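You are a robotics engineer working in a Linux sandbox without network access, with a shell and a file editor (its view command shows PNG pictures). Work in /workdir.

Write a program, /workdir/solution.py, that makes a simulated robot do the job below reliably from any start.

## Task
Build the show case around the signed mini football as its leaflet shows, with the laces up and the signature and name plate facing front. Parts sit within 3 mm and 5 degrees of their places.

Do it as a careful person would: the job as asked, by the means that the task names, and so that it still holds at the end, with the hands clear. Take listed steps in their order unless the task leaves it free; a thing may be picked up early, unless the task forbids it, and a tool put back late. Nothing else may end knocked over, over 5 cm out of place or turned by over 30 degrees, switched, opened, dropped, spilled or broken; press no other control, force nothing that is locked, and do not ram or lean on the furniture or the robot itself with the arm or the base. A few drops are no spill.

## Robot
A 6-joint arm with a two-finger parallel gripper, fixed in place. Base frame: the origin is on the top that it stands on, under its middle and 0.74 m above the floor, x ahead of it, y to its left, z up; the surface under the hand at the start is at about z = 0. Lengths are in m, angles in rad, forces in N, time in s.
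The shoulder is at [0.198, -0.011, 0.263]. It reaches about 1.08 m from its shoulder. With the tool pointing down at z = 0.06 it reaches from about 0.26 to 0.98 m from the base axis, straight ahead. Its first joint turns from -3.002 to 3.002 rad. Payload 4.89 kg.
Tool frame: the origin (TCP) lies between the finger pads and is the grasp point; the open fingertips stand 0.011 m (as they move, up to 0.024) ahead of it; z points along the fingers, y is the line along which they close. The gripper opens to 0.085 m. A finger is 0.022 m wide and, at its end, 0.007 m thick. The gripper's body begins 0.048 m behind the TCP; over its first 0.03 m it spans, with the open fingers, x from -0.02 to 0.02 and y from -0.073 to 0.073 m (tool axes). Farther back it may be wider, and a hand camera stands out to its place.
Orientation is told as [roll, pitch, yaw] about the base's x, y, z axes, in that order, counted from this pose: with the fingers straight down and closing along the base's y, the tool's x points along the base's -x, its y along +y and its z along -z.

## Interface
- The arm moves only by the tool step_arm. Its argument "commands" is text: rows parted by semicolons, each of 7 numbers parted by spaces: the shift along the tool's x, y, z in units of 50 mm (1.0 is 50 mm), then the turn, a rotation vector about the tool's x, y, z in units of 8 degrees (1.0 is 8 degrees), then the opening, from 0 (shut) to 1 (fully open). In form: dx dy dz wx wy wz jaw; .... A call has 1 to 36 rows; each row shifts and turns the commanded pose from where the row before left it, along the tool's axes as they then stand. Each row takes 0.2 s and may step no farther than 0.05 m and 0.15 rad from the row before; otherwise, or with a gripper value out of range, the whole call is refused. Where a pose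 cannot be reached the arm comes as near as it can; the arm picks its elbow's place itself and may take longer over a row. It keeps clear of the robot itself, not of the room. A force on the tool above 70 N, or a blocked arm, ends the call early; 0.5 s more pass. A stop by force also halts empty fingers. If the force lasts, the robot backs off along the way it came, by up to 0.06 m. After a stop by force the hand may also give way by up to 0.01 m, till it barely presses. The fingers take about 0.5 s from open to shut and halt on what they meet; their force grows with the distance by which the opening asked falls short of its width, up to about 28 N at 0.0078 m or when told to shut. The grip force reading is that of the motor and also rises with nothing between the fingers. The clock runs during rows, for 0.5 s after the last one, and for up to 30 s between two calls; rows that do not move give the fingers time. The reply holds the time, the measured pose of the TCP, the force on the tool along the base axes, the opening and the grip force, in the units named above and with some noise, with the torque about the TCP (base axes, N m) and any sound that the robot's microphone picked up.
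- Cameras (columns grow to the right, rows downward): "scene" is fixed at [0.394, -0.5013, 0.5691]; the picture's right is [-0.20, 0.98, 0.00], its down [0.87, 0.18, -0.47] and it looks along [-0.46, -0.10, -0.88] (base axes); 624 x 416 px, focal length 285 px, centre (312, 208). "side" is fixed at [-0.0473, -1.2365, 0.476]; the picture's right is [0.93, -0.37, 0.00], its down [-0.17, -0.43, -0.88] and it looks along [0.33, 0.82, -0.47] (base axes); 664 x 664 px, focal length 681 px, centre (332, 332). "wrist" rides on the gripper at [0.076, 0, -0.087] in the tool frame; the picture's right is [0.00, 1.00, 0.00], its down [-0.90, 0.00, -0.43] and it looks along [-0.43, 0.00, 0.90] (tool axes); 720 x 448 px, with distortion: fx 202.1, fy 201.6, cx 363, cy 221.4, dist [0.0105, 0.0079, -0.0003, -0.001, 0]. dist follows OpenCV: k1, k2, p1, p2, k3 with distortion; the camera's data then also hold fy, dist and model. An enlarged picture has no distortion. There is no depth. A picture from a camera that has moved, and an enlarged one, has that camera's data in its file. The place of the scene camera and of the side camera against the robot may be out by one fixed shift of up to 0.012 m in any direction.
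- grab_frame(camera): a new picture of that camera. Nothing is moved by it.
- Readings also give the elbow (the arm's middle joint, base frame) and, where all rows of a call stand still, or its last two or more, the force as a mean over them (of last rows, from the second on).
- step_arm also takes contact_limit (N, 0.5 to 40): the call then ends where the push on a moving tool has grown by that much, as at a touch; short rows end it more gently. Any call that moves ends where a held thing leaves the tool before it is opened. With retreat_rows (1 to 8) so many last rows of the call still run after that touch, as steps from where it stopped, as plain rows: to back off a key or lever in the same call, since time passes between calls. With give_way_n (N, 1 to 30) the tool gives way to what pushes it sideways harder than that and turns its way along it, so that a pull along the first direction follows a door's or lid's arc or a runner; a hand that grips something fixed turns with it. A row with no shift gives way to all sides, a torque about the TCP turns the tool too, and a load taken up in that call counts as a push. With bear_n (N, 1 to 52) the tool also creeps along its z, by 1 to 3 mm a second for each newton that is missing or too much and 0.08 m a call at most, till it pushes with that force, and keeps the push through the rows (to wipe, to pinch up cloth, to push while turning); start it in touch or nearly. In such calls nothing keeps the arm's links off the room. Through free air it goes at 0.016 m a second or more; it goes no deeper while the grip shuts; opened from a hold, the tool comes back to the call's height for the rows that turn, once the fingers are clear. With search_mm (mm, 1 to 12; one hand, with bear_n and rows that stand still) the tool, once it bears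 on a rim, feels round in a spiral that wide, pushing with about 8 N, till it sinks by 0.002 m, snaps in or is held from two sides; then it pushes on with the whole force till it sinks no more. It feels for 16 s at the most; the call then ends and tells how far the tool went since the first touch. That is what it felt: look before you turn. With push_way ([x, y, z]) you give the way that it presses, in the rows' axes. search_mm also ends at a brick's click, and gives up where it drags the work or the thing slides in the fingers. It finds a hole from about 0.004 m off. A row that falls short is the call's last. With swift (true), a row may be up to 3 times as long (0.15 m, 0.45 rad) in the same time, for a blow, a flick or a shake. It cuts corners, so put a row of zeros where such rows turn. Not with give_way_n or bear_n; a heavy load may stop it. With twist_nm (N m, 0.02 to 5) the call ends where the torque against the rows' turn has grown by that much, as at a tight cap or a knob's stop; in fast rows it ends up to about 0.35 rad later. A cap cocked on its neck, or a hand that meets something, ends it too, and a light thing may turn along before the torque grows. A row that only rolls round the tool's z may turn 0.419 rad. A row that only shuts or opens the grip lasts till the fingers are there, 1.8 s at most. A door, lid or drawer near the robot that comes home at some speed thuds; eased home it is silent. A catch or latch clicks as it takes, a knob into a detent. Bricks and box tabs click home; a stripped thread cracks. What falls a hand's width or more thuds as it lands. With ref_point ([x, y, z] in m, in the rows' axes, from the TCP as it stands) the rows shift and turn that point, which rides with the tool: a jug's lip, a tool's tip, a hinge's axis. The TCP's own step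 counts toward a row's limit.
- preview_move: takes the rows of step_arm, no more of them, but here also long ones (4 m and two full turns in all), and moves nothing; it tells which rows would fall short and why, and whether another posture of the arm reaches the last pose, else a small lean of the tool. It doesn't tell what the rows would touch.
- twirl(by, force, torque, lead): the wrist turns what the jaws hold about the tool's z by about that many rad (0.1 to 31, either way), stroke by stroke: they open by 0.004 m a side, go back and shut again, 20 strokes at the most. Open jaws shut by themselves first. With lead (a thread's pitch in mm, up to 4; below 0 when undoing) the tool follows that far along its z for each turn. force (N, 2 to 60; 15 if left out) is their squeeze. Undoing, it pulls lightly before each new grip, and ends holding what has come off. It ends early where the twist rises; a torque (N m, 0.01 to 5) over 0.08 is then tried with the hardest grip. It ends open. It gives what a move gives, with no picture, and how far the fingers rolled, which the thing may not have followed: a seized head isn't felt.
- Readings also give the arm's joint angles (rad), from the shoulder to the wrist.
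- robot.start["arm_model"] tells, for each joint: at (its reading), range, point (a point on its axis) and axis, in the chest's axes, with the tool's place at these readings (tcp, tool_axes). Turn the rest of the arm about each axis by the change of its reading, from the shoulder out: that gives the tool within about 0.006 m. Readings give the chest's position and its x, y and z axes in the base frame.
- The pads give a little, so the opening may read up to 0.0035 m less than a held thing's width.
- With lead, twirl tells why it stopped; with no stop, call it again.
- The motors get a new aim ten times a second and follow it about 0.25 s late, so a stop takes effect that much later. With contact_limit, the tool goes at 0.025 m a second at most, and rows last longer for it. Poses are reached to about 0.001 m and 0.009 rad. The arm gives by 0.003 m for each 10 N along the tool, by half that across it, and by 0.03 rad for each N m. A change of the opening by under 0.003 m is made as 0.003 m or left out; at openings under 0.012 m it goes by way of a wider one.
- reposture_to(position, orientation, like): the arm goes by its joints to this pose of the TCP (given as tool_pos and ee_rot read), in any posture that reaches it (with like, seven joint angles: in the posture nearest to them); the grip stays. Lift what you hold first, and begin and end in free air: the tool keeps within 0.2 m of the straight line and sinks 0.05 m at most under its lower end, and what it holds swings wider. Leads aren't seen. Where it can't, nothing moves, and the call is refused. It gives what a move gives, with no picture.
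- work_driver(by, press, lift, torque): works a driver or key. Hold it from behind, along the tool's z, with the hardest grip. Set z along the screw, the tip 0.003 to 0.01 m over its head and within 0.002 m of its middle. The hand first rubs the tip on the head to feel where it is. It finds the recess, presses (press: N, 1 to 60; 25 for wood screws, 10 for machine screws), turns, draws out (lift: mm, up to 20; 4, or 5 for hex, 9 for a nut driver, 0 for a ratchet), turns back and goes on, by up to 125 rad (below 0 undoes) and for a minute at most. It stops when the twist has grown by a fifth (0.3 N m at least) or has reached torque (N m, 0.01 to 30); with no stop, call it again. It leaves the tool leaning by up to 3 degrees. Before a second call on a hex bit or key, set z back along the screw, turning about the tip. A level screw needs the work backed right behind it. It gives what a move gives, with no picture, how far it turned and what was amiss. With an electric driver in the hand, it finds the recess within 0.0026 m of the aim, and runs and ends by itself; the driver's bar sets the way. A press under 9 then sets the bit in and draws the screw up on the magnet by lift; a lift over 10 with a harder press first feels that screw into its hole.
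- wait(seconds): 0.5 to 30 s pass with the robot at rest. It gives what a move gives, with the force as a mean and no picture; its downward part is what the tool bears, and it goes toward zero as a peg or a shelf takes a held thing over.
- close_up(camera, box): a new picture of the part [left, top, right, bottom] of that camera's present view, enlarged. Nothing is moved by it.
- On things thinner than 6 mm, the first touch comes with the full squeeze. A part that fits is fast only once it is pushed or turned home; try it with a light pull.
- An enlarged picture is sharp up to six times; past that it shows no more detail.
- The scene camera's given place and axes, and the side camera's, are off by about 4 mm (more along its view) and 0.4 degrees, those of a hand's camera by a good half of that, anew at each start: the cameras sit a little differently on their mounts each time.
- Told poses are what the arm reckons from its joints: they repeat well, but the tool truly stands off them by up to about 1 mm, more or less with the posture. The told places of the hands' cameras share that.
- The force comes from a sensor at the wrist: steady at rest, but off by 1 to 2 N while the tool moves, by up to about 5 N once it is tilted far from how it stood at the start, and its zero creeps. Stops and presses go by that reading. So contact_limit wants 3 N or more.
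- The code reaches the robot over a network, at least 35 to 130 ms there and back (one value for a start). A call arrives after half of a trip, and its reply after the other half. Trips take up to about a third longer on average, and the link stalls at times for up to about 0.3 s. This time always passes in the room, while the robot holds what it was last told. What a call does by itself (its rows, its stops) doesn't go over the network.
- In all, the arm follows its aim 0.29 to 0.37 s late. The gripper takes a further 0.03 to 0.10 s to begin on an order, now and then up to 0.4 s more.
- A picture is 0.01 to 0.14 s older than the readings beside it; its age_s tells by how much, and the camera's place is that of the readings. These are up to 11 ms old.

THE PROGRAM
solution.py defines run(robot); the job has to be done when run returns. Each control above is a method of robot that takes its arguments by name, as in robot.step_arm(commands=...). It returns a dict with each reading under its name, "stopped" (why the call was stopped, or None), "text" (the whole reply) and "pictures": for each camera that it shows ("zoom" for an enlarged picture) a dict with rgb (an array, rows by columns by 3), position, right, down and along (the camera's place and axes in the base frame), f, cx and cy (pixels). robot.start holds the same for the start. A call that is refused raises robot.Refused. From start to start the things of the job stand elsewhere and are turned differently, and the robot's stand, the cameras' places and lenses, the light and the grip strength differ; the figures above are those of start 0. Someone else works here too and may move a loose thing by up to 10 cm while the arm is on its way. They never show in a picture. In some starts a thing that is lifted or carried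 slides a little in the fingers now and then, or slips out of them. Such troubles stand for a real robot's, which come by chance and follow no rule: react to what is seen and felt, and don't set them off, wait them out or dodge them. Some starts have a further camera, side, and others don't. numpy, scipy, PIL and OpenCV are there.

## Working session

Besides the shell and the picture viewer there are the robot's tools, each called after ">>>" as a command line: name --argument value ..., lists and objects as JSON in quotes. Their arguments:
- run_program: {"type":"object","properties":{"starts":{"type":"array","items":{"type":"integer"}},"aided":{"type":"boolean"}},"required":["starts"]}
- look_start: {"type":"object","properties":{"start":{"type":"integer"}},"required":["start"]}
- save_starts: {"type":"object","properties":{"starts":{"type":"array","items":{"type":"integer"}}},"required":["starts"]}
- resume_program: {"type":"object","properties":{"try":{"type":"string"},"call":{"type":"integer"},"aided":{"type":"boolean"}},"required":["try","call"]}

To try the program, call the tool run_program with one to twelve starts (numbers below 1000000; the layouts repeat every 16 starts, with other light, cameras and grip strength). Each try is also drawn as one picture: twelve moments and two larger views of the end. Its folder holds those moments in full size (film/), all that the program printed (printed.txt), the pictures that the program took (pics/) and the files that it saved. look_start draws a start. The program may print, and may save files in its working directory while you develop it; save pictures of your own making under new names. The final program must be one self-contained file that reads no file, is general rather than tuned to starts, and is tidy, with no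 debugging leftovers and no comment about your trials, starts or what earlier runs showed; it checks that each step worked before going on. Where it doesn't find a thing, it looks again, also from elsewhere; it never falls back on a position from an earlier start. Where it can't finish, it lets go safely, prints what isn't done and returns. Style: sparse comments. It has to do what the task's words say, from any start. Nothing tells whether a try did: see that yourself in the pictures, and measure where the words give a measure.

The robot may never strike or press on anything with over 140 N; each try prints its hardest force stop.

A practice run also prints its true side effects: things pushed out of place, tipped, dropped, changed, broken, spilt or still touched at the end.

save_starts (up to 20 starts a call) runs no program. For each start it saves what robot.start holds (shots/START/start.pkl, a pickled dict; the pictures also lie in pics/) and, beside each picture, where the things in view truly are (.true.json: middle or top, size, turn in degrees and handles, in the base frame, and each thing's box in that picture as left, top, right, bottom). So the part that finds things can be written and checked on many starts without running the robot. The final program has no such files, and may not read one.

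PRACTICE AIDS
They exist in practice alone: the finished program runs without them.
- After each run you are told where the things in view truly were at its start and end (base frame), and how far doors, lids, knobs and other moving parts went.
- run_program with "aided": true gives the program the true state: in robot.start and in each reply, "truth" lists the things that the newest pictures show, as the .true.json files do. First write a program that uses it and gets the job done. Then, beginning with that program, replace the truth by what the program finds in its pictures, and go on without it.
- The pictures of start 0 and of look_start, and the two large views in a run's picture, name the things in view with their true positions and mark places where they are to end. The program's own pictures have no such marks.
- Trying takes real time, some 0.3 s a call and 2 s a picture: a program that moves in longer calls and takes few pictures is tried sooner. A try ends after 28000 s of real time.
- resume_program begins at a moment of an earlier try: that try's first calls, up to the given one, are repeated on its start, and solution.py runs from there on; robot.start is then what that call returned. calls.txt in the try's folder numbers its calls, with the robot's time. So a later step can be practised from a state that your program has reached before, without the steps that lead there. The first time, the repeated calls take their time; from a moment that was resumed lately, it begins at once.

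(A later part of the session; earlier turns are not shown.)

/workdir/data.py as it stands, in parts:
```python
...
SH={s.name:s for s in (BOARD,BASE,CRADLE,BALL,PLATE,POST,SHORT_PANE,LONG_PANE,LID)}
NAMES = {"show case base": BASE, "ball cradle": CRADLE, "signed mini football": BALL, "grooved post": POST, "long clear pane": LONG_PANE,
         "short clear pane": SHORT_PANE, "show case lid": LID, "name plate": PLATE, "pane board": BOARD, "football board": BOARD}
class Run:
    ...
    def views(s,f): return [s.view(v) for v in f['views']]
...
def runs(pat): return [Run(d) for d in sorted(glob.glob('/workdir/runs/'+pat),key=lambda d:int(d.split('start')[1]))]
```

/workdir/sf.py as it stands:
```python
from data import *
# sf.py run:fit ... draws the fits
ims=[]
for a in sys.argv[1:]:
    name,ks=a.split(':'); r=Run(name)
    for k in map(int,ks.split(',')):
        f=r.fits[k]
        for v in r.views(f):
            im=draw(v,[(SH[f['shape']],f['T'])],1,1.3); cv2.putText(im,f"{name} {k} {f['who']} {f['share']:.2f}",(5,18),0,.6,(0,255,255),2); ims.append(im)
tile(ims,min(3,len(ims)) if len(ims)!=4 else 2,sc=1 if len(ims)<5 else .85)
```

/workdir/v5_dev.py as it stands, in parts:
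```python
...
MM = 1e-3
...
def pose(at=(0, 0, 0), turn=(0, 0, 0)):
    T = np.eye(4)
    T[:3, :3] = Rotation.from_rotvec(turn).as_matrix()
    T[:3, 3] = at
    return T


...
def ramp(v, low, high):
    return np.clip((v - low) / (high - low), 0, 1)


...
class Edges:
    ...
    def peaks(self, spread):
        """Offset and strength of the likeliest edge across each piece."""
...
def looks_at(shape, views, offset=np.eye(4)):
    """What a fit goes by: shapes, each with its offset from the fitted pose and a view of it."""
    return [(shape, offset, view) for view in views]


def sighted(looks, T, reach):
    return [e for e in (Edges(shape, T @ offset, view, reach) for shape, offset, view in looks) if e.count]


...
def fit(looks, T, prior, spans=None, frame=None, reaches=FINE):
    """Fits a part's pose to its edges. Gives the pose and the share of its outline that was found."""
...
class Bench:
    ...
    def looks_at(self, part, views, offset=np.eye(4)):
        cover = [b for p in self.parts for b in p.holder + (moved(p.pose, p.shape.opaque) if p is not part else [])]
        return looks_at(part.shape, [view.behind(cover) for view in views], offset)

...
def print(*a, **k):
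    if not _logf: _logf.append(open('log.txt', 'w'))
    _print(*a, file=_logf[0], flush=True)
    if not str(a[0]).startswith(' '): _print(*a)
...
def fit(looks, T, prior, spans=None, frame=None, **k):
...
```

```bash
cd /workdir && cat > tl.py <<'E'
from data import *
# tl.py pattern name : timeline of a thing's truth
for r in runs(sys.argv[1]):
    prev=None; L={l[0]:l for l in r.D['log']}; out=[]
    for c in sorted(r.D['truth']):
        for t in r.D['truth'][c]:
            if t['name']==sys.argv[2]:
                cur=(t.get('tilt'),)
                if cur!=prev:
                    l=L.get(c); out.append(f"c{c} tilt {t.get('tilt')} {t['centre']} yaw {t['yaw']}"+(f" tool {l[2]['tool_pos']} F {l[2]['ft_force']} t {l[2]['clock']}" if l else ''))
                prev=cur
    print(r.name); print('\n'.join('   '+o for o in out))
E
python3 tl.py '01[78]_*' 'name plate'
```

```text
017_start0
   c1 tilt 0 [0.365, -0.194, 0.022] yaw -90.0
   c114 tilt 1 [0.365, -0.194, 0.022] yaw -90.0 tool [0.3652, -0.196, 0.047] F [0.3, 0.0, 0.1] t 170.3
   c115 tilt 0 [0.365, -0.194, 0.077] yaw -90.0 tool [0.3651, -0.1957, 0.1022] F [0.4, 0.3, -0.7] t 173.1
   c137 tilt 1 [0.145, -0.511, 0.042] yaw -91.0 tool [0.1443, -0.5122, 0.0666] F [0.0, -0.2, -0.8] t 197.7
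   c138 tilt 0 [0.144, -0.511, 0.043] yaw -91.0 tool [0.1435, -0.5126, 0.0676] F [0.4, 0.2, -1.0] t 199.1
018_start0
   c1 tilt 0 [0.365, -0.194, 0.022] yaw -90.0
   c112 tilt 1 [0.365, -0.194, 0.022] yaw -90.0 tool [0.3652, -0.1952, 0.0445] F [0.5, 0.4, -0.3] t 174.1
   c114 tilt 0 [0.144, -0.511, 0.076] yaw -91.0 tool [0.1444, -0.5117, 0.0988] F [0.4, 0.3, -0.8] t 181.2
017_start1
   c1 tilt 0 [0.346, -0.128, 0.022] yaw -83.0
   c132 tilt 1 [0.265, -0.439, 0.059] yaw 102.0 tool [0.2647, -0.4405, 0.083] F [-0.1, 0.7, -0.4] t 201.4
   c158 tilt 0 [0.265, -0.439, 0.027] yaw 101.0 tool [0.2648, -0.4401, 0.0515] F [-0.6, 0.3, 2.5] t 227.2
017_start2
   c1 tilt 0 [0.342, -0.178, 0.022] yaw -84.0
018_start3
   c1 tilt 0 [0.343, -0.095, 0.022] yaw -85.0
   c140 tilt 1 [0.324, -0.35, 0.042] yaw 166.0 tool [0.323, -0.3499, 0.0662] F [-0.5, 0.6, 0.2] t 212.7
   c141 tilt 0 [0.323, -0.35, 0.042] yaw 165.0 tool [0.3221, -0.3495, 0.0659] F [-0.5, 0.3, 0.4] t 214.0
   c142 tilt 1 [0.323, -0.35, 0.042] yaw 166.0 tool [0.322, -0.35, 0.0657] F [0.3, 0.0, 0.1] t 215.3
   c143 tilt 0 [0.324, -0.35, 0.042] yaw 166.0 tool [0.3231, -0.3501, 0.0664] F [-0.5, 0.0, 0.7] t 216.7
   c144 tilt 1 [0.323, -0.35, 0.042] yaw 165.0 tool [0.3218, -0.3494, 0.0658] F [-0.8, 0.1, 0.2] t 218.0
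   c145 tilt 0 [0.324, -0.35, 0.043] yaw 166.0 tool [0.3229, -0.3499, 0.0665] F [-0.7, 0.2, 0.0] t 219.3
018_start4
   c1 tilt 0 [0.351, -0.197, 0.022] yaw -79.0
   c131 tilt 1 [0.173, -0.519, 0.027] yaw -90.0 tool [0.1732, -0.5192, 0.0496] F [-0.2, -0.6, 0.5] t 194.4
   c184 tilt 0 [0.173, -0.519, 0.027] yaw -90.0 tool [0.198, -0.4571, 0.1028] F [0.0, -0.2, 0.2] t 234.4
   c185 tilt 1 [0.173, -0.519, 0.027] yaw -90.0 tool [0.198, -0.457, 0.1016] F [0.0, -0.8, 0.7] t 235.3
   c187 tilt 0 [0.173, -0.519, 0.027] yaw -90.0 tool [0.1982, -0.457, 0.0983] F [0.8, 0.1, 0.6] t 237.1
018_start5
   c1 tilt 0 [0.362, -0.195, 0.022] yaw -88.0
   c137 tilt 1 [0.135, -0.507, 0.027] yaw -91.0 tool [0.1345, -0.5066, 0.0482] F [0.0, -0.2, 0.4] t 203.0
   c138 tilt 2 [0.134, -0.507, 0.027] yaw -91.0 tool [0.1345, -0.5063, 0.0834] F [-0.1, -0.1, 0.2] t 204.9
   c192 tilt 0 [0.134, -0.507, 0.027] yaw -91.0 tool [0.1611, -0.4461, 0.1027] F [0.3, -0.2, -0.1] t 248.2
   c194 tilt 1 [0.134, -0.507, 0.027] yaw -91.0 tool [0.1611, -0.446, 0.1005] F [0.1, 0.1, -0.2] t 250.0
   c199 tilt 0 [0.134, -0.507, 0.027] yaw -91.0 tool [0.1611, -0.446, 0.0937] F [0.1, -0.4, 0.0] t 254.4
017_start6
   c1 tilt 0 [0.345, -0.095, 0.022] yaw -90.0
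   c133 tilt 1 [0.173, -0.396, 0.042] yaw -97.0 tool [0.173, -0.3958, 0.0668] F [0.3, -0.4, 0.2] t 188.2
   c147 tilt 0 [0.172, -0.396, 0.027] yaw -97.0 tool [0.1729, -0.3962, 0.0519] F [-0.3, 0.1, 6.3] t 202.0
018_start7
   c1 tilt 0 [0.345, -0.084, 0.022] yaw -83.0
   c173 tilt 8 [0.254, -0.472, 0.027] yaw -9.0 tool [0.1971, -0.436, 0.1029] F [-0.7, 0.0, 0.6] t 247.3
018_start8
   c1 tilt 0 [0.357, -0.238, 0.022] yaw -98.0
   c114 tilt 1 [0.357, -0.238, 0.079] yaw -98.0 tool [0.3569, -0.2386, 0.1015] F [0.3, -0.2, -0.2] t 175.2
   c115 tilt 0 [0.283, -0.582, 0.074] yaw -1.0 tool [0.2842, -0.5824, 0.0962] F [0.5, -0.3, 0.3] t 180.0
   c118 tilt 1 [0.283, -0.583, 0.046] yaw -1.0 tool [0.2839, -0.5828, 0.0673] F [0.4, -0.4, 0.1] t 182.4
   c119 tilt 0 [0.284, -0.582, 0.046] yaw 0.0 tool [0.2852, -0.5822, 0.0676] F [0.3, -0.3, -0.2] t 183.7
   c142 tilt 1 [0.284, -0.582, 0.027] yaw -1.0 tool [0.285, -0.582, 0.0818] F [0.3, -0.1, 0.0] t 206.7
   c189 tilt 0 [0.284, -0.582, 0.027] yaw -1.0 tool [0.223, -0.5571, 0.1035] F [0.2, -0.6, 0.5] t 243.9
018_start9
   c1 tilt 0 [0.346, -0.202, 0.022] yaw -87.0
018_start10
   c1 tilt 0 [0.367, -0.152, 0.022] yaw -94.0
   c110 tilt 1 [0.367, -0.152, 0.022] yaw -94.0 tool [0.3673, -0.1529, 0.0449] F [-2.0, -0.2, 0.9] t 169.1
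   c111 tilt 0 [0.367, -0.151, 0.079] yaw -94.0 tool [0.3672, -0.1525, 0.1015] F [-0.3, -0.7, 0.0] t 171.8
   c112 tilt 1 [0.181, -0.456, 0.074] yaw -92.0 tool [0.1803, -0.4564, 0.0971] F [-1.1, -1.1, -0.3] t 176.0
   c115 tilt 0 [0.179, -0.455, 0.042] yaw -92.0 tool [0.1782, -0.4563, 0.0653] F [-0.8, -0.1, 1.0] t 178.8
   c116 tilt 1 [0.18, -0.456, 0.042] yaw -92.0 tool [0.1794, -0.4569, 0.0651] F [0.3, 0.2, 0.2] t 180.0
   c117 tilt 0 [0.179, -0.456, 0.042] yaw -92.0 tool [0.1789, -0.4571, 0.0648] F [-0.4, -0.2, 0.2] t 181.3
   c118 tilt 1 [0.178, -0.455, 0.042] yaw -92.0 tool [0.1781, -0.456, 0.0648] F [-0.3, -0.9, 0.0] t 182.6
   c137 tilt 0 [0.179, -0.456, 0.027] yaw -92.0 tool [0.1786, -0.4566, 0.0503] F [0.2, -0.8, 3.3] t 201.4
018_start11
   c1 tilt 0 [0.345, -0.195, 0.022] yaw -90.0
   c212 tilt 1 [0.178, -0.489, 0.027] yaw -90.0 tool [0.2021, -0.4274, 0.0998] F [1.2, -0.2, 0.2] t 269.0
   c213 tilt 0 [0.178, -0.489, 0.027] yaw -90.0 tool [0.2023, -0.4274, 0.0986] F [0.8, 0.1, 0.0] t 269.8
018_start12
   c1 tilt 0 [0.355, -0.133, 0.022] yaw -85.0
   c138 tilt 1 [0.354, -0.133, 0.079] yaw -85.0 tool [0.3543, -0.1336, 0.1007] F [0.1, 0.4, -0.6] t 211.3
   c142 tilt 0 [0.259, -0.436, 0.041] yaw 101.0 tool [0.2594, -0.4355, 0.064] F [0.0, -0.1, -0.4] t 220.8
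   c198 tilt 4 [0.26, -0.436, 0.027] yaw 101.0 tool [0.2461, -0.5011, 0.1001] F [-0.5, 0.3, -1.1] t 278.7
   c199 tilt 5 [0.26, -0.436, 0.027] yaw 101.0 tool [0.2459, -0.5013, 0.0989] F [-0.3, 0.3, -0.5] t 279.6
```

```bash
cd /workdir && grep -h "measure_held.*\(pane\|plate\)" runs/018_start7/log.txt runs/018_start5/log.txt runs/018_start3/log.txt | sed 's/  */ /g' | cut -c1-230; python3 sf.py 018_start7:24,26 018_start5:$(grep "measure_held long" runs/018_start5/log.txt | head -1 | sed 's/ *fit\([0-9]*\).*/\1/') 018_start7:$(grep "measure_held short" runs/018_start7/log.txt | head -1 | sed 's/ *fit\([0-9]*\).*/\1/')
```

```text
 fit26 c115 measure_held name plate 0.71 by [0. 0.2 3.2] [ 0. 0.1 -0. ] -> [ 255.2 -470.5 65.9] [-0.2 0.1 -9.2] ERR [ 0.2 0.5 -9.1] yaw -9.0 tilt 0 slid 8.8 [0.67 0.7 0.71]
 fit118 c421 measure_held short pane 0.67 by [-0. 0.1 -2.8] [ 0. 0.3 -0. ] -> [ 203.5 -392.3 153.2] [ 0.3 0.4 81. ] slid 20.8 [0.63 0.62 0.52 0.67 0.65]
 fit125 c472 measure_held short pane 0.81 by [ 0.1 -0.5 -0.5] [-0. -0.1 0. ] -> [ 326.4 -410.4 172.5] [ 0.1 0.2 80.9] ERR [-0.6 0.6 -0.5] yaw -99.0 tilt 0 slid 0.5 [0.81 0.73 0.68 0.53 0.45]
 fit136 c518 measure_held long pane 0.82 by [-0. 0.1 3.9] [ 0. 0. -0.] -> [ 273.1 -357. 171.3] [ 0.3 -0.1 170.6] ERR [ 0.1 -0. -2.7] yaw -9.0 tilt 0 slid 2.1 [0.81 0.82 0.76 0.65 0.63]
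 fit145 c562 measure_held long pane 0.81 by [-0. 0.4 -0. ] [ 0. -0.3 0. ] -> [ 258.3 -446.4 174.7] [ 0.2 0.1 171. ] ERR [ 0.3 0.6 -0.3] yaw -9.0 tilt 0 slid 0.0 [0.81 0.8 0.78 0.77 0.54]
 fit24 c113 measure_held name plate 0.60 by [ 0.1 -0.7 -0.2] [-0. 0.1 -0. ] -> [ 131.7 -506. 76.7] [ 0.1 -0.3 -91.1] ERR [-0.3 0. -0.3] yaw -91.0 tilt 0 slid 0.2 [0.6 0.52 0.53]
 fit77 c431 measure_held short pane 0.76 by [0.1 0.4 3.2] [ 0. -0.8 -0. ] -> [ 204.9 -444.7 171.3] [ -0.3 0.8 178.7] ERR [-0.1 0.3 -2.7] yaw -1.0 tilt 0 slid 2.8 [0.75 0.76 0.75 0.68 0.54]
 fit86 c476 measure_held short pane 0.77 by [-0.1 0.7 -0.4] [ 0. 0.7 -0.1] -> [ 202.6 -568.8 173.9] [ 0.4 0.6 -0.7] ERR [-0.4 0.2 -1.1] yaw 179.0 tilt 0 slid 0.4 [0.77 0.76 0.74 0.67 0.64]
 fit99 c517 measure_held long pane 0.76 by [ 0.2 -1.3 6.6] [-0. -0.4 -0. ] -> [ 247.4 -508.1 162.9] [ 0.1 0.3 88.8] ERR [ -1.6 -0.1 -12.1] yaw -91.0 tilt 0 slid 11.4 [0.68 0.69 0.73 0.76 0.51]
 fit109 c561 measure_held long pane 0.68 by [ 0.1 -1.3 3.2] [-0. -0.1 0. ] -> [ 158.6 -506. 158.9] [-0.1 -0. 88.7] ERR [ -1.4 0. -15.1] yaw -91.0 tilt 0 slid 14.8 [0.63 0.64 0.63 0.68 0.55]
 fit26 c137 measure_held name plate 0.66 by [-0. 0.8 -1.4] [-0. -0.1 0. ] -> [ 321.7 -351. 73.8] [ 0.1 0.2 165.5] ERR [-1.3 -1. 0.8] yaw 166.0 tilt 0 slid 1.4 [0.66 0.62 0.5 ]
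 fit78 c369 measure_held short pane 0.73 by [-0. -0.5 -0.7] [-0. 0.5 0. ] -> [ 365. -432. 174.] [ 0.2 -0.5 76. ] ERR [-1. -0. -1.] yaw -104.0 tilt 0 slid 0.7 [0.73 0.71 0.65 0.61 0.61]
 fit92 c409 measure_held short pane 0.70 by [-0. 0.3 2. ] [ 0. -0.6 0. ] -> [ 244.5 -403.4 152.9] [-0.1 0.4 75.7] ERR [-0.5 -1.4 -1.1] yaw -104.0 tilt 1 slid 22.0 [0.6 0.68 0.7 0.7 0.7 ]
 fit101 c457 measure_held long pane 0.79 by [-0.1 -0.6 8.9] [-0. 0.4 -0. ] -> [ 294.5 -462.5 165.6] [ 0.1 -0.9 165.7] ERR [ 0.5 -0.5 -10.4] yaw -14.0 tilt 0 slid 9.1 [0.75 0.76 0.77 0.79 0.65]
 fit109 c504 measure_held long pane 0.80 by [-0.2 -0.5 4.3] [-0. 0.9 0. ] -> [ 315.2 -374.8 173.2] [ -0.1 -1.4 165.7] ERR [-0.8 -0.8 -2.8] yaw -14.0 tilt 0 slid 1.7 [0.77 0.8 0.76 0.67 0.63]
```

View /workdir/pics/m.png

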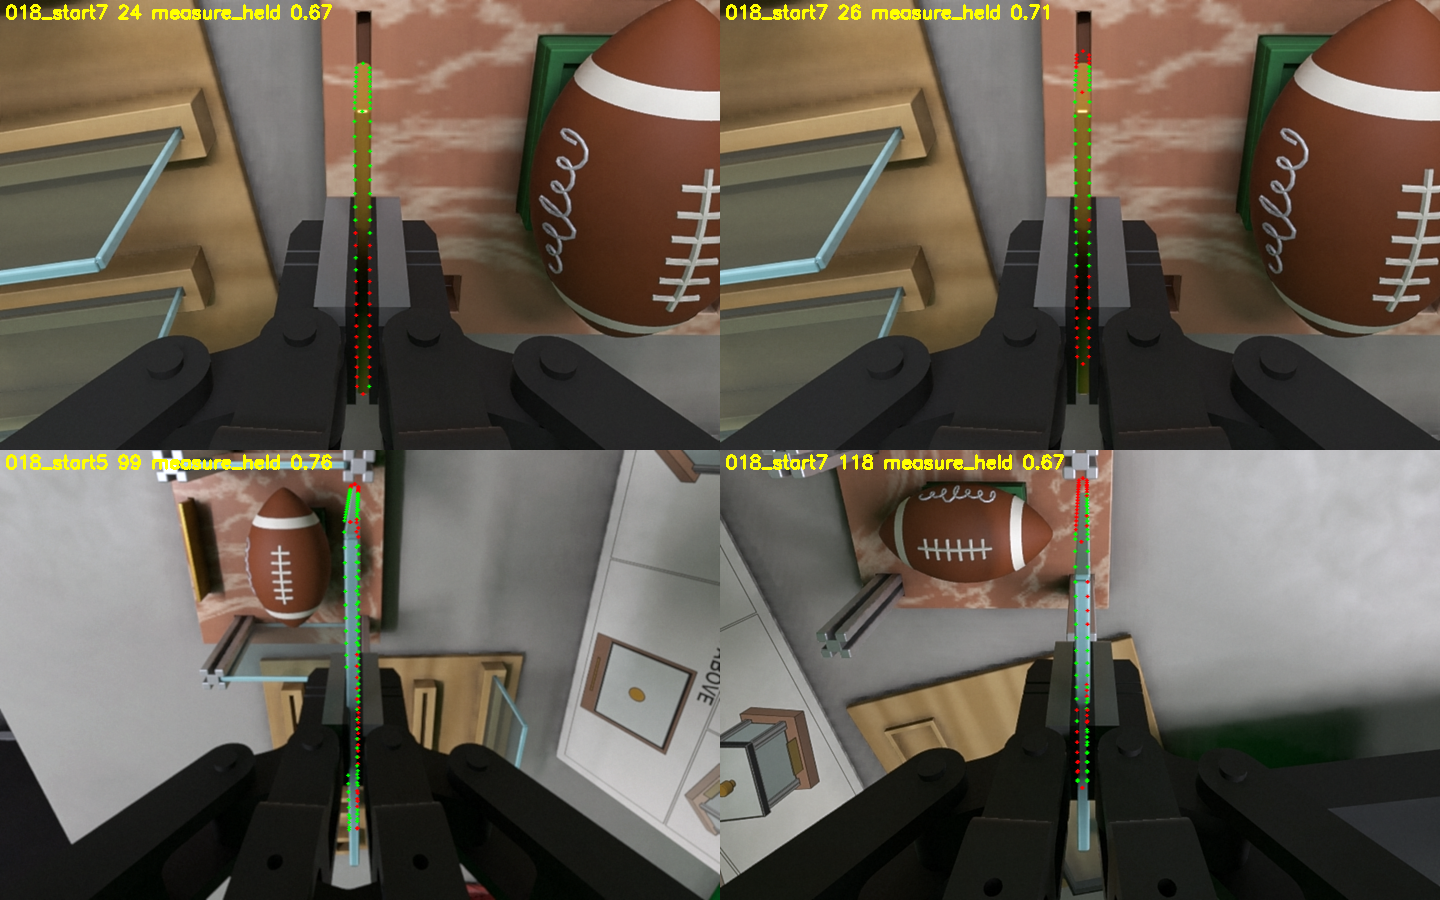

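```bash
cd /workdir && cat > t_held.py <<'E'
from data import *
def groups(r):
    G=[]
    for k,f in enumerate(r.fits):
        if f['who']=='measure_held':
            if G and G[-1][-1][1]['views'][0]['id']==f['views'][0]['id']: G[-1].append((k,f))
            else: G.append([(k,f)])
    return G
def truth(r,f,T):
    c=f['views'][0]['id']
    for cc in (c,c-1,c+1):
        tr=[t for t in r.D['truth'].get(cc,[]) if NAMES.get(t['name']) is SH[f['shape']] and np.linalg.norm((t['centre']-T[:3,3])[:2])<.01]
        if tr: return tr[0]
def slit(v):
    B,h=v.cover[10]
    v.cover=v.cover[:10]+[(B@pose((0,s*.039,0)),np.array([.02,.034,.015])) for s in (-1,1)]+v.cover[11:]
    return v
def telling(looks,T):
    seen=sighted(looks,T,0.7*MM)
    if not seen: return 0
    o,s=np.hstack([e.peaks(max(.4*MM,e.pixel)) for e in seen]); pix=seen[0].pixel
    w=np.hstack([e.weight*e.out[:,2]**2 for e in seen])+1e-3
    return np.average((np.abs(o)<max(.5*MM,pix))*ramp(s,.1,.28),weights=w)
if __name__=='__main__':
  for r in runs(sys.argv[1]):
    for g in groups(r):
        k,f=g[0]; sh=SH[f['shape']]
        if not any(a in sh.name for a in sys.argv[2:]): continue
        t=truth(r,f,f['T0'])
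        if not t: continue
        v=slit(r.views(f)[0]); L=looks_at(sh,[v]); res=[]
        for _,ff in g:
            T,s=fit(L,ff['T0'],f['prior'],f['spans'],f['frame']); res.append((T,s,telling(L,T)))
        old=max(g,key=lambda x:x[1]['share'])[1]
        sc=[s+q for T,s,q in res]; b=int(np.argmax(sc)); e=(res[b][0][2,3]-t['centre'][2])*1e3
        print(r.name,k,sh.name,'true slide %.0f old %.1f new %.1f'%((f['T0'][2,3]-t['centre'][2])*1e3,(old['T'][2,3]-t['centre'][2])*1e3,e),' '.join('%.0f:%.2f/%.2f'%((T[2,3]-t['centre'][2])*1e3,s,q) for T,s,q in res),'BAD' if abs(e)>1.6 else '')
E
time python3 t_held.py '018_*' pane plate
```

```text
018_start0 24 name plate true slide 1 old 0.9 new 0.9 1:0.72/0.94 -4:0.70/0.27 -9:0.67/0.31 
018_start0 76 short pane true slide -0 old -0.3 new -0.3 -0:0.79/0.99 -0:0.77/0.99 -8:0.70/0.13 -11:0.70/0.12 -13:0.72/0.24 
018_start0 86 short pane true slide -0 old 2.5 new 0.7 1:0.74/0.99 -3:0.72/0.17 -9:0.62/0.51 -12:0.56/0.47 -25:0.50/0.55 
018_start0 92 short pane true slide 2 old -4.7 new 0.6 1:0.64/0.99 -5:0.67/0.22 -13:0.60/0.42 -15:0.52/0.44 -21:0.58/0.03 
018_start0 101 long pane true slide 3 old -1.5 new -0.7 -1:0.81/0.98 -1:0.80/0.98 -6:0.77/0.13 -10:0.73/0.14 -12:0.74/0.14 
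018_start0 111 long pane true slide -0 old -6.4 new -0.4 -0:0.71/0.97 -1:0.71/0.97 -7:0.70/0.11 -11:0.69/0.19 -22:0.56/0.35 
018_start3 26 name plate true slide 2 old 0.8 new 0.8 1:0.66/0.48 0:0.62/0.47 -7:0.50/0.11 
018_start3 78 short pane true slide -0 old -1.0 new -0.2 -0:0.75/0.94 -0:0.75/0.94 -12:0.65/0.24 -16:0.61/0.85 -25:0.61/0.85 
018_start3 88 short pane true slide 21 old -1.1 new -1.1 18:0.60/0.13 0:0.68/0.85 -0:0.70/0.91 -1:0.70/0.92 -1:0.70/0.92 
018_start3 98 long pane true slide -1 old -10.4 new -0.4 -0:0.84/0.98 -5:0.76/0.15 -6:0.76/0.15 -10:0.76/0.15 -19:0.65/0.11 
018_start3 108 long pane true slide -1 old -2.8 new -0.5 -0:0.80/0.98 -3:0.80/0.16 -5:0.78/0.15 -10:0.67/0.16 -22:0.63/0.12 
018_start4 24 name plate true slide -0 old 0.1 new 0.1 0:0.77/0.98 -0:0.77/0.98 -9:0.69/0.25 
018_start5 24 name plate true slide -0 old -0.3 new -0.3 -0:0.60/0.96 -10:0.52/0.26 -14:0.53/0.09 
018_start5 76 short pane true slide 0 old -2.7 new 0.6 1:0.76/0.98 -3:0.76/0.13 -5:0.75/0.18 -10:0.68/0.30 -21:0.54/0.23 
018_start5 86 short pane true slide -1 old -1.1 new -1.1 -1:0.77/0.98 -1:0.76/0.98 -7:0.74/0.33 -13:0.67/0.53 -16:0.64/0.18 
018_start5 96 long pane true slide -1 old -12.1 new -0.9 -1:0.69/0.98 -1:0.69/0.98 -8:0.71/0.13 -13:0.74/0.12 -20:0.51/0.11 
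018_start5 106 long pane true slide -0 old -15.1 new -0.4 -0:0.69/0.96 -1:0.69/0.96 -11:0.63/0.11 -15:0.68/0.19 -23:0.55/0.12 
018_start7 24 name plate true slide -0 old -9.1 new -0.8 -0:0.67/0.54 -1:0.70/0.55 -9:0.71/0.11 
018_start7 115 short pane true slide 0 old -20.8 new -0.3 -0:0.66/0.95 -0:0.67/0.95 -11:0.52/0.14 -21:0.67/0.32 -25:0.65/0.85 
018_start7 125 short pane true slide 0 old -0.5 new 0.0 0:0.82/0.99 -0:0.82/0.99 -10:0.68/0.07 -20:0.53/0.32 -26:0.45/0.84 
018_start7 135 long pane true slide -1 old -2.7 new -0.8 -1:0.86/0.95 -1:0.85/0.99 -6:0.78/0.11 -11:0.69/0.12 -14:0.73/0.12 
018_start7 145 long pane true slide -0 old -0.3 new -0.7 -1:0.84/0.99 -1:0.84/0.99 -6:0.78/0.11 -9:0.76/0.11 -18:0.54/0.08 
018_start8 24 name plate true slide 0 old -2.7 new -0.6 -1:0.60/0.83 -3:0.61/0.35 -9:0.54/0.13 
018_start8 128 short pane true slide -0 old -0.2 new -0.3 -0:0.74/0.98 -0:0.74/0.98 -15:0.59/0.81 -22:0.62/0.59 -25:0.67/0.86 
018_start8 138 short pane true slide -0 old -0.0 new -0.0 -0:0.79/0.98 -6:0.70/0.09 -10:0.72/0.16 -21:0.64/0.86 -21:0.65/0.86 
018_start8 148 long pane true slide -0 old -6.3 new 0.4 0:0.77/0.97 -5:0.75/0.35 -7:0.76/0.37 -15:0.66/0.52 -21:0.63/0.86 
018_start8 158 long pane true slide -0 old -0.9 new -0.3 -0:0.81/0.98 -0:0.81/0.98 -6:0.66/0.31 -15:0.53/0.15 -22:0.52/0.53 
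018_start9 24 name plate true slide 0 old -0.2 new -0.2 -0:0.69/0.96 -2:0.69/0.49 -9:0.61/0.46 
018_start9 154 short pane true slide -1 old 1.0 new -0.5 -0:0.74/0.98 -3:0.69/0.11 -10:0.65/0.43 -13:0.57/0.78 -24:0.45/0.41 
018_start9 164 short pane true slide -1 old 1.5 new -0.7 -1:0.80/0.99 -3:0.75/0.24 -10:0.71/0.42 -13:0.64/0.35 -26:0.42/0.65 
018_start9 170 short pane true slide 2 old -16.3 new 0.5 1:0.68/0.99 1:0.68/0.99 -7:0.61/0.35 -16:0.65/0.63 -20:0.65/0.63 
018_start9 179 long pane true slide -0 old -8.5 new -0.1 -0:0.72/0.96 -0:0.72/0.96 -10:0.72/0.10 -18:0.56/0.14 -25:0.63/0.07 
018_start9 189 long pane true slide -1 old -7.5 new -0.2 -0:0.83/0.97 -1:0.82/0.98 -8:0.79/0.09 -11:0.78/0.09 -20:0.53/0.08 
018_start10 24 name plate true slide 0 old 0.5 new 0.5 1:0.69/0.87 -5:0.51/0.37 -11:0.45/0.23 
018_start10 76 short pane true slide -1 old -0.0 new -0.0 -0:0.77/0.99 -6:0.72/0.56 -7:0.73/0.55 -10:0.72/0.76 -21:0.62/0.58 
018_start10 86 short pane true slide -1 old -0.6 new -0.6 -1:0.81/0.90 -1:0.80/0.90 -11:0.72/0.07 -15:0.69/0.51 -19:0.67/0.57 
018_start10 96 long pane true slide -0 old -4.4 new -0.0 -0:0.80/0.99 -3:0.82/0.18 -8:0.78/0.08 -11:0.71/0.21 -19:0.56/0.07 
018_start10 106 long pane true slide -1 old -9.7 new -1.4 -1:0.76/0.97 -1:0.77/0.97 -10:0.68/0.12 -15:0.63/0.15 -23:0.50/0.35 
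018_start11 24 name plate true slide 0 old 0.4 new 0.4 0:0.70/0.98 -5:0.65/0.16 -9:0.66/0.27 
018_start11 76 short pane true slide -0 old 0.2 new 0.9 1:0.71/0.93 -10:0.65/0.09 -16:0.66/0.06 -22:0.62/0.11 -27:0.59/0.21 
018_start11 86 short pane true slide 0 old 1.2 new 1.2 1:0.71/0.93 -9:0.70/0.08 -16:0.64/0.09 -21:0.59/0.08 -22:0.59/0.08 
018_start11 97 long pane true slide 0 old -7.3 new -0.1 0:0.81/0.97 -0:0.83/0.97 -8:0.79/0.09 -14:0.72/0.08 -20:0.64/0.21 
018_start11 107 long pane true slide -0 old -4.2 new 0.1 0:0.81/0.97 -0:0.81/0.96 -9:0.74/0.08 -15:0.67/0.20 -23:0.55/0.25 
018_start12 24 name plate true slide 2 old 1.8 new 1.8 2:0.78/0.98 2:0.77/0.98 -9:0.70/0.24 BAD
018_start12 76 short pane true slide -0 old -1.0 new 0.2 0:0.74/0.94 -7:0.71/0.06 -15:0.68/0.09 -22:0.60/0.07 -28:0.62/0.56 
018_start12 86 short pane true slide -1 old -0.5 new -0.2 -0:0.71/0.93 -6:0.71/0.07 -14:0.60/0.07 -18:0.61/0.06 -28:0.55/0.46 
018_start12 96 long pane true slide 0 old -4.9 new 0.1 0:0.84/0.99 0:0.84/0.99 -7:0.65/0.12 -12:0.62/0.20 -20:0.42/0.21 
018_start12 106 long pane true slide 0 old -4.0 new -0.1 -0:0.85/0.99 -0:0.85/0.99 -7:0.83/0.15 -10:0.60/0.12 -20:0.45/0.16 
real	0m12.969s
user	0m12.986s
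sys	0m0.125s
```

```bash
cd /workdir && python3 t_held.py '018_*' post cradle lid foot > /tmp/o.txt; wc -l /tmp/o.txt; grep BAD /tmp/o.txt; awk '{for(i=1;i<=NF;i++) if($i=="old" && ($(i+1)>1.6||$(i+1)<-1.6)) print}' /tmp/o.txt; grep "cradle\|lid" /tmp/o.txt | head -24; ./lg 018_start9 | grep -A28 "slid [5-9]" | head -50
```

```text
94 /tmp/o.txt
018_start8 32 post true slide 0 old 4.0 new 4.0 4:0.88/0.68 -5:0.85/0.69 -10:0.76/0.49 -16:0.75/0.37 -26:0.61/0.11 -31:0.65/0.15 BAD
018_start9 61 post true slide -9 old -8.6 new -8.6 -9:0.73/0.77 -17:0.56/0.42 -19:0.57/0.58 -30:0.65/0.51 -30:0.62/0.51 -33:0.64/0.43 BAD
018_start9 67 post true slide -9 old -9.9 new -9.9 -10:0.82/0.87 -18:0.66/0.60 -21:0.57/0.62 -31:0.65/0.50 -32:0.65/0.50 -40:0.60/0.36 BAD
018_start9 74 post true slide -9 old -8.9 new -8.9 -9:0.72/0.77 -17:0.56/0.47 -19:0.62/0.62 -31:0.64/0.51 -31:0.66/0.51 -37:0.50/0.16 BAD
018_start9 80 post true slide -9 old -8.3 new -8.3 -8:0.80/0.81 -17:0.59/0.49 -19:0.59/0.59 -30:0.59/0.52 -30:0.61/0.52 -40:0.54/0.32 BAD
018_start9 87 post true slide -8 old -8.5 new -8.5 -9:0.78/0.84 -17:0.52/0.43 -19:0.58/0.60 -30:0.61/0.49 -31:0.58/0.50 -41:0.50/0.19 BAD
018_start9 93 post true slide -9 old -9.0 new -9.2 -9:0.81/0.82 -9:0.80/0.83 -20:0.54/0.63 -20:0.51/0.62 -33:0.45/0.51 -42:0.59/0.42 BAD
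018_start9 100 post true slide -9 old -8.1 new -8.1 -8:0.79/0.81 -17:0.58/0.58 -19:0.55/0.56 -30:0.60/0.50 -30:0.61/0.50 -39:0.54/0.23 BAD
018_start9 106 post true slide -8 old -9.3 new -9.5 -9:0.80/0.84 -10:0.80/0.85 -20:0.57/0.59 -30:0.65/0.53 -32:0.59/0.53 -37:0.57/0.24 BAD
018_start9 113 post true slide -9 old -8.2 new -8.2 -8:0.77/0.76 -18:0.55/0.55 -19:0.56/0.56 -30:0.65/0.48 -30:0.60/0.47 -36:0.58/0.24 BAD
018_start9 119 post true slide -9 old -9.0 new -9.0 -9:0.83/0.82 -18:0.57/0.52 -20:0.57/0.57 -30:0.60/0.54 -31:0.60/0.55 -41:0.53/0.27 BAD
018_start9 126 post true slide -8 old -8.2 new -8.2 -8:0.72/0.78 -17:0.59/0.46 -18:0.52/0.60 -30:0.55/0.46 -30:0.55/0.46 -32:0.60/0.34 BAD
018_start9 132 post true slide -9 old -8.4 new -8.4 -8:0.77/0.81 -19:0.52/0.65 -19:0.53/0.64 -30:0.64/0.48 -30:0.66/0.48 -36:0.57/0.28 BAD
018_start7 155 lid true slide -1 old -1.9 new -0.6 -1:0.69/0.87 -2:0.70/0.76 -9:0.44/0.47 
018_start8 32 post true slide 0 old 4.0 new 4.0 4:0.88/0.68 -5:0.85/0.69 -10:0.76/0.49 -16:0.75/0.37 -26:0.61/0.11 -31:0.65/0.15 BAD
018_start9 54 post true slide -0 old -8.8 new 0.5 0:0.77/1.00 -8:0.79/0.85 -9:0.81/0.85 -17:0.64/0.51 -20:0.55/0.61 -29:0.61/0.52 
018_start9 61 post true slide -9 old -8.6 new -8.6 -9:0.73/0.77 -17:0.56/0.42 -19:0.57/0.58 -30:0.65/0.51 -30:0.62/0.51 -33:0.64/0.43 BAD
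018_start9 67 post true slide -9 old -9.9 new -9.9 -10:0.82/0.87 -18:0.66/0.60 -21:0.57/0.62 -31:0.65/0.50 -32:0.65/0.50 -40:0.60/0.36 BAD
018_start9 74 post true slide -9 old -8.9 new -8.9 -9:0.72/0.77 -17:0.56/0.47 -19:0.62/0.62 -31:0.64/0.51 -31:0.66/0.51 -37:0.50/0.16 BAD
018_start9 80 post true slide -9 old -8.3 new -8.3 -8:0.80/0.81 -17:0.59/0.49 -19:0.59/0.59 -30:0.59/0.52 -30:0.61/0.52 -40:0.54/0.32 BAD
018_start9 87 post true slide -8 old -8.5 new -8.5 -9:0.78/0.84 -17:0.52/0.43 -19:0.58/0.60 -30:0.61/0.49 -31:0.58/0.50 -41:0.50/0.19 BAD
018_start9 93 post true slide -9 old -9.0 new -9.2 -9:0.81/0.82 -9:0.80/0.83 -20:0.54/0.63 -20:0.51/0.62 -33:0.45/0.51 -42:0.59/0.42 BAD
018_start9 100 post true slide -9 old -8.1 new -8.1 -8:0.79/0.81 -17:0.58/0.58 -19:0.55/0.56 -30:0.60/0.50 -30:0.61/0.50 -39:0.54/0.23 BAD
018_start9 106 post true slide -8 old -9.3 new -9.5 -9:0.80/0.84 -10:0.80/0.85 -20:0.57/0.59 -30:0.65/0.53 -32:0.59/0.53 -37:0.57/0.24 BAD
018_start9 113 post true slide -9 old -8.2 new -8.2 -8:0.77/0.76 -18:0.55/0.55 -19:0.56/0.56 -30:0.65/0.48 -30:0.60/0.47 -36:0.58/0.24 BAD
018_start9 119 post true slide -9 old -9.0 new -9.0 -9:0.83/0.82 -18:0.57/0.52 -20:0.57/0.57 -30:0.60/0.54 -31:0.60/0.55 -41:0.53/0.27 BAD
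018_start9 126 post true slide -8 old -8.2 new -8.2 -8:0.72/0.78 -17:0.59/0.46 -18:0.52/0.60 -30:0.55/0.46 -30:0.55/0.46 -32:0.60/0.34 BAD
018_start9 132 post true slide -9 old -8.4 new -8.4 -8:0.77/0.81 -19:0.52/0.65 -19:0.53/0.64 -30:0.64/0.48 -30:0.66/0.48 -36:0.57/0.28 BAD
018_start0 8 cradle true slide 3 old 0.6 new 0.6 1:0.97/1.00 1:0.97/0.99 
018_start0 15 football true slide 1 old 1.4 new 1.3 1:0.64/0.77 1:0.63/0.78 -8:0.27/0.27 -16:0.34/0.60 
018_start0 32 post true slide -0 old -0.3 new -0.3 -0:1.00/0.95 -5:0.88/0.79 -10:0.77/0.49 -16:0.75/0.45 -20:0.63/0.18 -33:0.68/0.18 
018_start0 43 post true slide 1 old -0.9 new -0.9 -1:0.92/0.97 -5:0.88/0.77 -11:0.74/0.50 -17:0.77/0.40 -18:0.72/0.43 -34:0.67/0.13 
018_start0 54 post true slide 0 old 0.8 new 0.8 1:0.97/0.92 -3:0.94/0.82 -15:0.66/0.41 -15:0.67/0.40 -23:0.59/0.21 -30:0.62/0.18 
018_start0 65 post true slide -0 old -0.8 new -0.8 -1:0.96/1.00 -10:0.78/0.77 -10:0.77/0.78 -20:0.54/0.54 -21:0.54/0.56 -30:0.58/0.43 
018_start0 121 lid true slide -0 old -0.2 new -0.2 -0:0.75/0.92 -0:0.75/0.92 -8:0.42/0.41 
018_start3 10 cradle true slide 0 old -0.2 new -0.2 -0:0.96/1.00 -0:0.96/1.00 
018_start3 17 football true slide 1 old 1.0 new 1.0 1:0.69/0.69 1:0.67/0.69 -1:0.60/0.51 -21:0.13/0.12 
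018_start3 34 post true slide -0 old -0.2 new -0.2 -0:0.74/0.89 -6:0.67/0.68 -11:0.59/0.43 -17:0.65/0.35 -23:0.61/0.07 -33:0.69/0.10 
018_start3 45 post true slide -0 old -0.3 new -0.3 -0:0.92/0.97 -4:0.81/0.76 -10:0.70/0.53 -16:0.72/0.38 -17:0.73/0.39 -33:0.62/0.08 
018_start3 56 post true slide 0 old 0.3 new 0.3 0:0.94/0.92 -4:0.85/0.77 -15:0.71/0.37 -15:0.71/0.37 -20:0.70/0.13 -34:0.60/0.08 
018_start3 67 post true slide -0 old -0.5 new -0.5 -1:0.82/0.89 -6:0.72/0.55 -11:0.67/0.44 -18:0.65/0.34 -18:0.65/0.34 -35:0.65/0.11 
018_start3 120 lid true slide 0 old 0.2 new 0.3 0:0.98/0.97 0:0.98/0.97 -8:0.31/0.41 
018_start4 8 cradle true slide 1 old 0.2 new 0.2 0:0.99/1.00 -4:0.42/0.76 
018_start4 15 football true slide 0 old 1.0 new 1.0 1:0.63/0.85 1:0.63/0.85 -15:0.30/0.47 -15:0.30/0.47 
018_start4 32 post true slide 1 old 0.0 new 0.0 0:0.91/0.92 -4:0.82/0.76 -11:0.76/0.46 -16:0.69/0.36 -26:0.60/0.09 -31:0.63/0.14 
018_start4 43 post true slide 0 old 0.2 new 0.2 0:0.84/0.95 -4:0.78/0.78 -10:0.65/0.49 -16:0.64/0.37 -17:0.61/0.41 -34:0.61/0.11 
018_start4 54 post true slide 0 old 0.3 new 0.3 0:0.96/0.90 -4:0.83/0.75 -10:0.74/0.50 -16:0.69/0.35 -22:0.66/0.12 -33:0.64/0.13 
018_start5 8 cradle true slide 0 old -0.2 new -0.2 -0:0.97/0.99 -3:0.47/0.79 
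018_start5 15 football true slide 0 old 0.5 new 0.5 1:0.60/0.85 1:0.61/0.85 -9:0.26/0.23 -16:0.19/0.29 
018_start5 32 post true slide -1 old -0.6 new -0.6 -1:0.83/0.89 -6:0.63/0.48 -11:0.63/0.44 -16:0.67/0.35 -27:0.65/0.09 -32:0.60/0.13 
018_start5 43 post true slide -1 old -0.9 new -0.9 -1:0.85/0.92 -5:0.85/0.78 -11:0.73/0.47 -17:0.68/0.36 -18:0.65/0.34 -36:0.57/0.09 
018_start5 54 post true slide -1 old -0.8 new -0.8 -1:0.86/0.89 -5:0.83/0.80 -11:0.70/0.45 -16:0.62/0.35 -23:0.55/0.08 -35:0.62/0.09 
 fit56 c329 measure_held post 0.81 by [0.1 0.1 3.3] [-0. -1.5 -0. ] -> [362.6 -446.5 98.2] [0.1 1.4 -5.3] ERR [-0.4 0.5 -8.8] yaw -95.0 tilt 0 slid 8.7 [0.77 0.79 0.81 0.64 0.55 0.61]
 fit60 c330 measure_base base 0.74 by [-0.6 -0.3 0.1] [-0. -0. 0.] -> [325.1 -506.3 11.1] [-0.2 0.1 84.6] ERR [1.1 -0.3 0.1] yaw 84.0 tilt 0
 settle True 0 calls, off [0.02 0.09 -0.35] max 0.12 tilt [-3. 2.8 -2.7]
 feel c339 10.0 -> False went 9.1 [(-0.5, -0.3, -1.3), (-0.7, -0.4, -1.2), (-0.7, -0.5, -1.3)] rel [0.2 -0.6 11.5] [0.2 -0. 0.2]
 feel c346 16.5 -> True went 7.0 [(-0.5, 0.2, -1.4), (-0.3, 0.1, 1.1), (-0.4, 0.7, 4.5)] rel [-0. -0.6 4.5] [0.2 -0.1 0.2]
 fit61 c347 measure_held post 0.73 by [0. -0.1 0.2] [-0. 0. -0.] -> [365.8 -448.2 57.4] [0.1 -0.4 -5.3] ERR [-0.2 -0.2 -8.6] yaw -95.0 tilt 2 slid -0.2 [0.73 0.56 0.57 0.65 0.62 0.64]
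 fit67 c349 measure_held post 0.82 by [-0. 0. -0.7] [0. -0.1 -0. ] -> [365.4 -448. 103.1] [0.1 -0.1 -5.3] ERR [-0.6 -0. -9.9] yaw -95.0 tilt 2 slid 0.7 [0.82 0.66 0.57 0.65 0.65 0.6 ]
 fit73 c350 measure_base base 0.80 by [-0. -0.2 0.1] [-0. -0. -0.] -> [325.2 -506.3 11.2] [-0.2 0.1 84.6] ERR [1.2 -0.3 0.2] yaw 84.0 tilt 0
 settle True 14 calls, off [-0.28 0.19 0.08] max 0.37 tilt [1.9 2.2 3.3]
 feel c373 10.0 -> False went 10.3 [(-0.4, 0.0, -1.5), (-0.6, -0.2, -1.6), (-0.6, -0.3, -1.5)] rel [-0.3 -0.2 10.8] [-0.1 -0.1 -0.2]
 feel c380 15.8 -> True went 6.7 [(-0.3, 0.1, -1.5), (-0.5, 0.4, 0.7), (-1.2, 0.8, 3.9)] rel [-0.4 0. 4.1] [0. -0.2 -0.2]
 fit74 c381 measure_held post 0.72 by [-0. -0.1 0.3] [-0. 0. 0.] -> [365.7 -447.6 57.1] [-0.1 -0.4 -5.6] ERR [-0.3 0.4 -8.9] yaw -96.0 tilt 2 slid -0.3 [0.72 0.56 0.62 0.64 0.66 0.5 ]
 fit80 c383 measure_held post 0.80 by [-0. -0.1 0.8] [-0. -0.3 -0. ] -> [365.1 -446.9 105.7] [-0.2 -0.1 -5.6] ERR [0.1 0.1 -8.3] yaw -96.0 tilt 2 slid -0.8 [0.8 0.59 0.59 0.59 0.61 0.54]
 fit86 c384 measure_base base 0.82 by [0.2 0.5 0.1] [-0. -0. -0.] -> [324.8 -506. 11.3] [-0.2 0.1 84.6] ERR [0.8 -0. 0.3] yaw 84.0 tilt 0
 settle True 6 calls, off [0.01 -0.19 -0.08] max 0.21 tilt [-1.5 -2.4 1.5]
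 feel c399 10.0 -> False went 9.9 [(-0.5, 0.0, -1.1), (-0.3, -0.1, -1.6), (-0.7, 0.0, -1.5)] rel [-0.6 -0.3 11. ] [0.1 0.1 -0.1]
 feel c406 16.0 -> True went 6.1 [(-0.7, -0.3, -1.7), (-0.5, -0.3, 0.8), (-0.8, 0.4, 4.4)] rel [-0.8 -0.2 4.9] [0.1 0.1 0. ]
 fit87 c407 measure_held post 0.78 by [-0. -0.1 -0.3] [-0. 0. 0.] -> [364.8 -447.5 57.5] [0. -0.1 -5.4] ERR [-0.2 0.5 -8.5] yaw -95.0 tilt 2 slid 0.3 [0.78 0.52 0.58 0.61 0.58 0.5 ]
 fit93 c409 measure_held post 0.81 by [-0. -0.1 -0.2] [0. 0.1 -0. ] -> [364.9 -447.2 104. ] [-0. -0.2 -5.5] ERR [-0.1 0.8 -9. ] yaw -96.0 tilt 2 slid 0.2 [0.81 0.8 0.54 0.51 0.45 0.59]
 fit99 c410 measure_base base 0.76 by [0.2 -0.2 -0.2] [0. -0. -0.] -> [325. -505.8 11.1] [-0.2 0.1 84.5] ERR [1. 0.2 0.1] yaw 84.0 tilt 0
 settle True 0 calls, off [0.11 0.07 -0.7 ] max 0.15 tilt [-1.3 -0.3 1.2]
 feel c419 10.0 -> False went 9.0 [(-0.6, -0.4, -1.3), (-1.0, -0.2, -1.5), (-0.5, -0.1, -1.6)] rel [1.2 0.1 11.3] [0.1 0. -0.1]
 feel c426 16.3 -> True went 6.5 [(-0.7, -0.5, -1.4), (-0.8, 0.1, 1.4), (-1.0, 0.8, 3.7)] rel [1. -0.1 4.8] [0.1 -0. 0. ]
 fit100 c427 measure_held post 0.79 by [-0. 0.3 0.5] [-0. 0. -0.] -> [366.8 -447.8 57.9] [0. -0.3 -5.4] ERR [-0.2 0.2 -8.1] yaw -95.0 tilt 2 slid -0.5 [0.79 0.58 0.55 0.6 0.61 0.54]
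 fit106 c429 measure_held post 0.80 by [-0.1 -0.1 -0.9] [0. 0.1 -0. ] -> [366.5 -447.1 103.7] [-0. -0.3 -5.5] ERR [-0.5 -0.1 -9.3] yaw -96.0 tilt 2 slid 0.9 [0.8 0.8 0.57 0.65 0.59 0.57]
 fit112 c430 measure_base base 0.80 by [-0.2 -0.1 0.1] [-0. -0. -0.] -> [325.1 -506.1 11.1] [-0.2 0.1 84.5] ERR [1.1 -0.1 0.1] yaw 84.0 tilt 0
 settle True 2 calls, off [0.01 -0.18 -0.2 ] max 0.19 tilt [-1.1 1.2 1.1]
 feel c441 10.0 -> False went 9.6 [(-0.8, -0.3, -1.6), (-0.7, -0.8, -1.1), (-0.5, -0.5, -1.4)] rel [0.1 -0.8 11.2] [0.1 -0.1 -0.1]
 feel c448 16.2 -> True went 7.1 [(-0.4, -0.5, -1.6), (-0.3, 0.4, 1.1), (-0.5, 1.1, 4.2)] rel [-0.1 -0.8 4.1] [0.1 -0.1 -0.1]
--
 fit181 c667 measure_held long pane 0.71 by [-0. 0.5 3.6] [0. 0.3 0. ] -> [271.4 -500. 166.5] [-0. -0.2 84.3] ERR [1.4 0. -8.5] yaw -96.0 tilt 0 slid 8.4 [0.63 0.64 0.71 0.68 0.63]
 fit184 c668 measure_base base 0.79 by [-0.3 -0.3 -0.1] [0. -0. 0.] -> [325.7 -506. 11.1] [-0.2 0.1 84.5] ERR [1.7 0. 0.1] yaw 84.0 tilt 0
 settle True 3 calls, off [-0.01 0.03 0.58] max 0.24 tilt [-1.8 -3.6 3.9]
 feel c680 10.0 -> False went 10.0 [(-1.0, 0.5, -1.2), (-0.8, 0.3, -1.3), (-0.8, 0.7, -1.1)] rel [-0.3 -0.4 72.6] [0.2 -0.1 -0.2]
 feel c695 17.8 -> False went 18.1 [(-0.7, 0.5, -1.1), (-0.9, 0.3, -1.0), (-0.6, 0.3, -0.9)] rel [-0.3 0.6 -5.3] [0.2 -0.1 -0.2]
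 grip c696 12.9 -> 12.8 0.2 [-0.7 0.5 -0.8] tool [269.9 -500.6 92.5] [0. -0.2 -95.7] t 746.7
 fit185 c698 measure_base base 0.81 by [0.1 0.3 0.1] [0. -0. 0.] -> [325.4 -505.9 11.3] [-0.2 0.1 84.6] ERR [1.4 0.1 0.3] yaw 84.0 tilt 0
 fit186 c699 check long pane 0.96 by [-0.2 -0.2 -0.6] [-0.1 0.2 -0.2] -> [270.8 -500.9 58.5] [-0.4 0.2 84.4] ERR [0.8 0.1 -0.5] yaw -96.0 tilt 0
 fit187 c705 inspect long pane 0.85 by [0.9 2.6 0.1] [2.8 0. -0.2] -> [245.3 -687.2 46.1] [2.8 0. 92.8] ERR [0.3 -0.2 0.1] yaw -87.0 tilt 2
 fit188 c708 take long pane 0.99 by [-0. 0.1 -0.2] [-0.2 0. -0.1] -> [245.1 -687.2 45.8] [2.7 0. 92.7] ERR [0.1 -0.2 -0.2] yaw -87.0 tilt 2
 grip c710 0.0 -> 2.9 22.7 [-0.8 0.7 -0.8] tool [246.4 -688. 76.6] [-2.6 0.1 -87.3] t 764.8
 fit191 c713 measure_held long pane 0.81 by [0. 0.3 5.3] [0. 0.2 0. ] -> [360.6 -508.9 167.5] [-0.3 -0.1 84.6] ERR [0.6 0.1 -7.5] yaw -95.0 tilt 0 slid 6.7 [0.74 0.77 0.81 0.8 0.53]
 fit194 c714 measure_base base 0.78 by [-0.2 -0.2 0. ] [0. -0. -0.] -> [325.6 -506.1 11.3] [-0.2 0.1 84.5] ERR [1.6 -0.1 0.3] yaw 84.0 tilt 0
 settle True 0 calls, off [0.07 -0.09 -0.15] max 0.15 tilt [-2.4 1.5 -0.9]
 feel c723 10.0 -> False went 9.3 [(-0.6, 0.7, -1.0), (-0.8, 0.5, -1.2), (-0.6, 0.7, -1.2)] rel [-0.4 -0.2 72.5] [-0.1 -0.1 0.1]
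 feel c738 17.1 -> False went 17.3 [(-0.8, 0.3, -0.7), (-0.9, 0.5, -1.0), (-0.8, 0.7, -1.4)] rel [0.1 0.1 -5.2] [-0.1 -0.1 0.1]
 grip c739 12.9 -> 12.8 0.1 [-0.7 0.4 -0.4] tool [359.9 -510.1 91.8] [0.3 0. -95.4] t 800.2
 fit195 c741 measure_base base 0.72 by [-0.2 0.4 -0.1] [0. -0. -0.] -> [325.2 -506.2 11.2] [-0.2 0.1 84.5] ERR [1.2 -0.2 0.2] yaw 84.0 tilt 0
 fit196 c742 check long pane 0.98 by [0.1 -0. -0.4] [0.8 -0.2 0.1] -> [360.2 -509.5 58.9] [0.5 -0.1 84.6] ERR [0.2 0.5 -0.1] yaw -95.0 tilt 0
 fit197 c748 inspect lid 0.77 by [-0.1 -0.8 0.4] [-0.2 -0.1 -0.2] -> [226.1 -216.6 25.4] [-0.2 -0.1 93. ] ERR [1.1 -0.6 0.4] yaw -87.0 tilt 0
```

```bash
cd /workdir && python3 sf.py 018_start8:32,33 018_start9:54,56 018_start0:32,43
```

```text
(no output)
```

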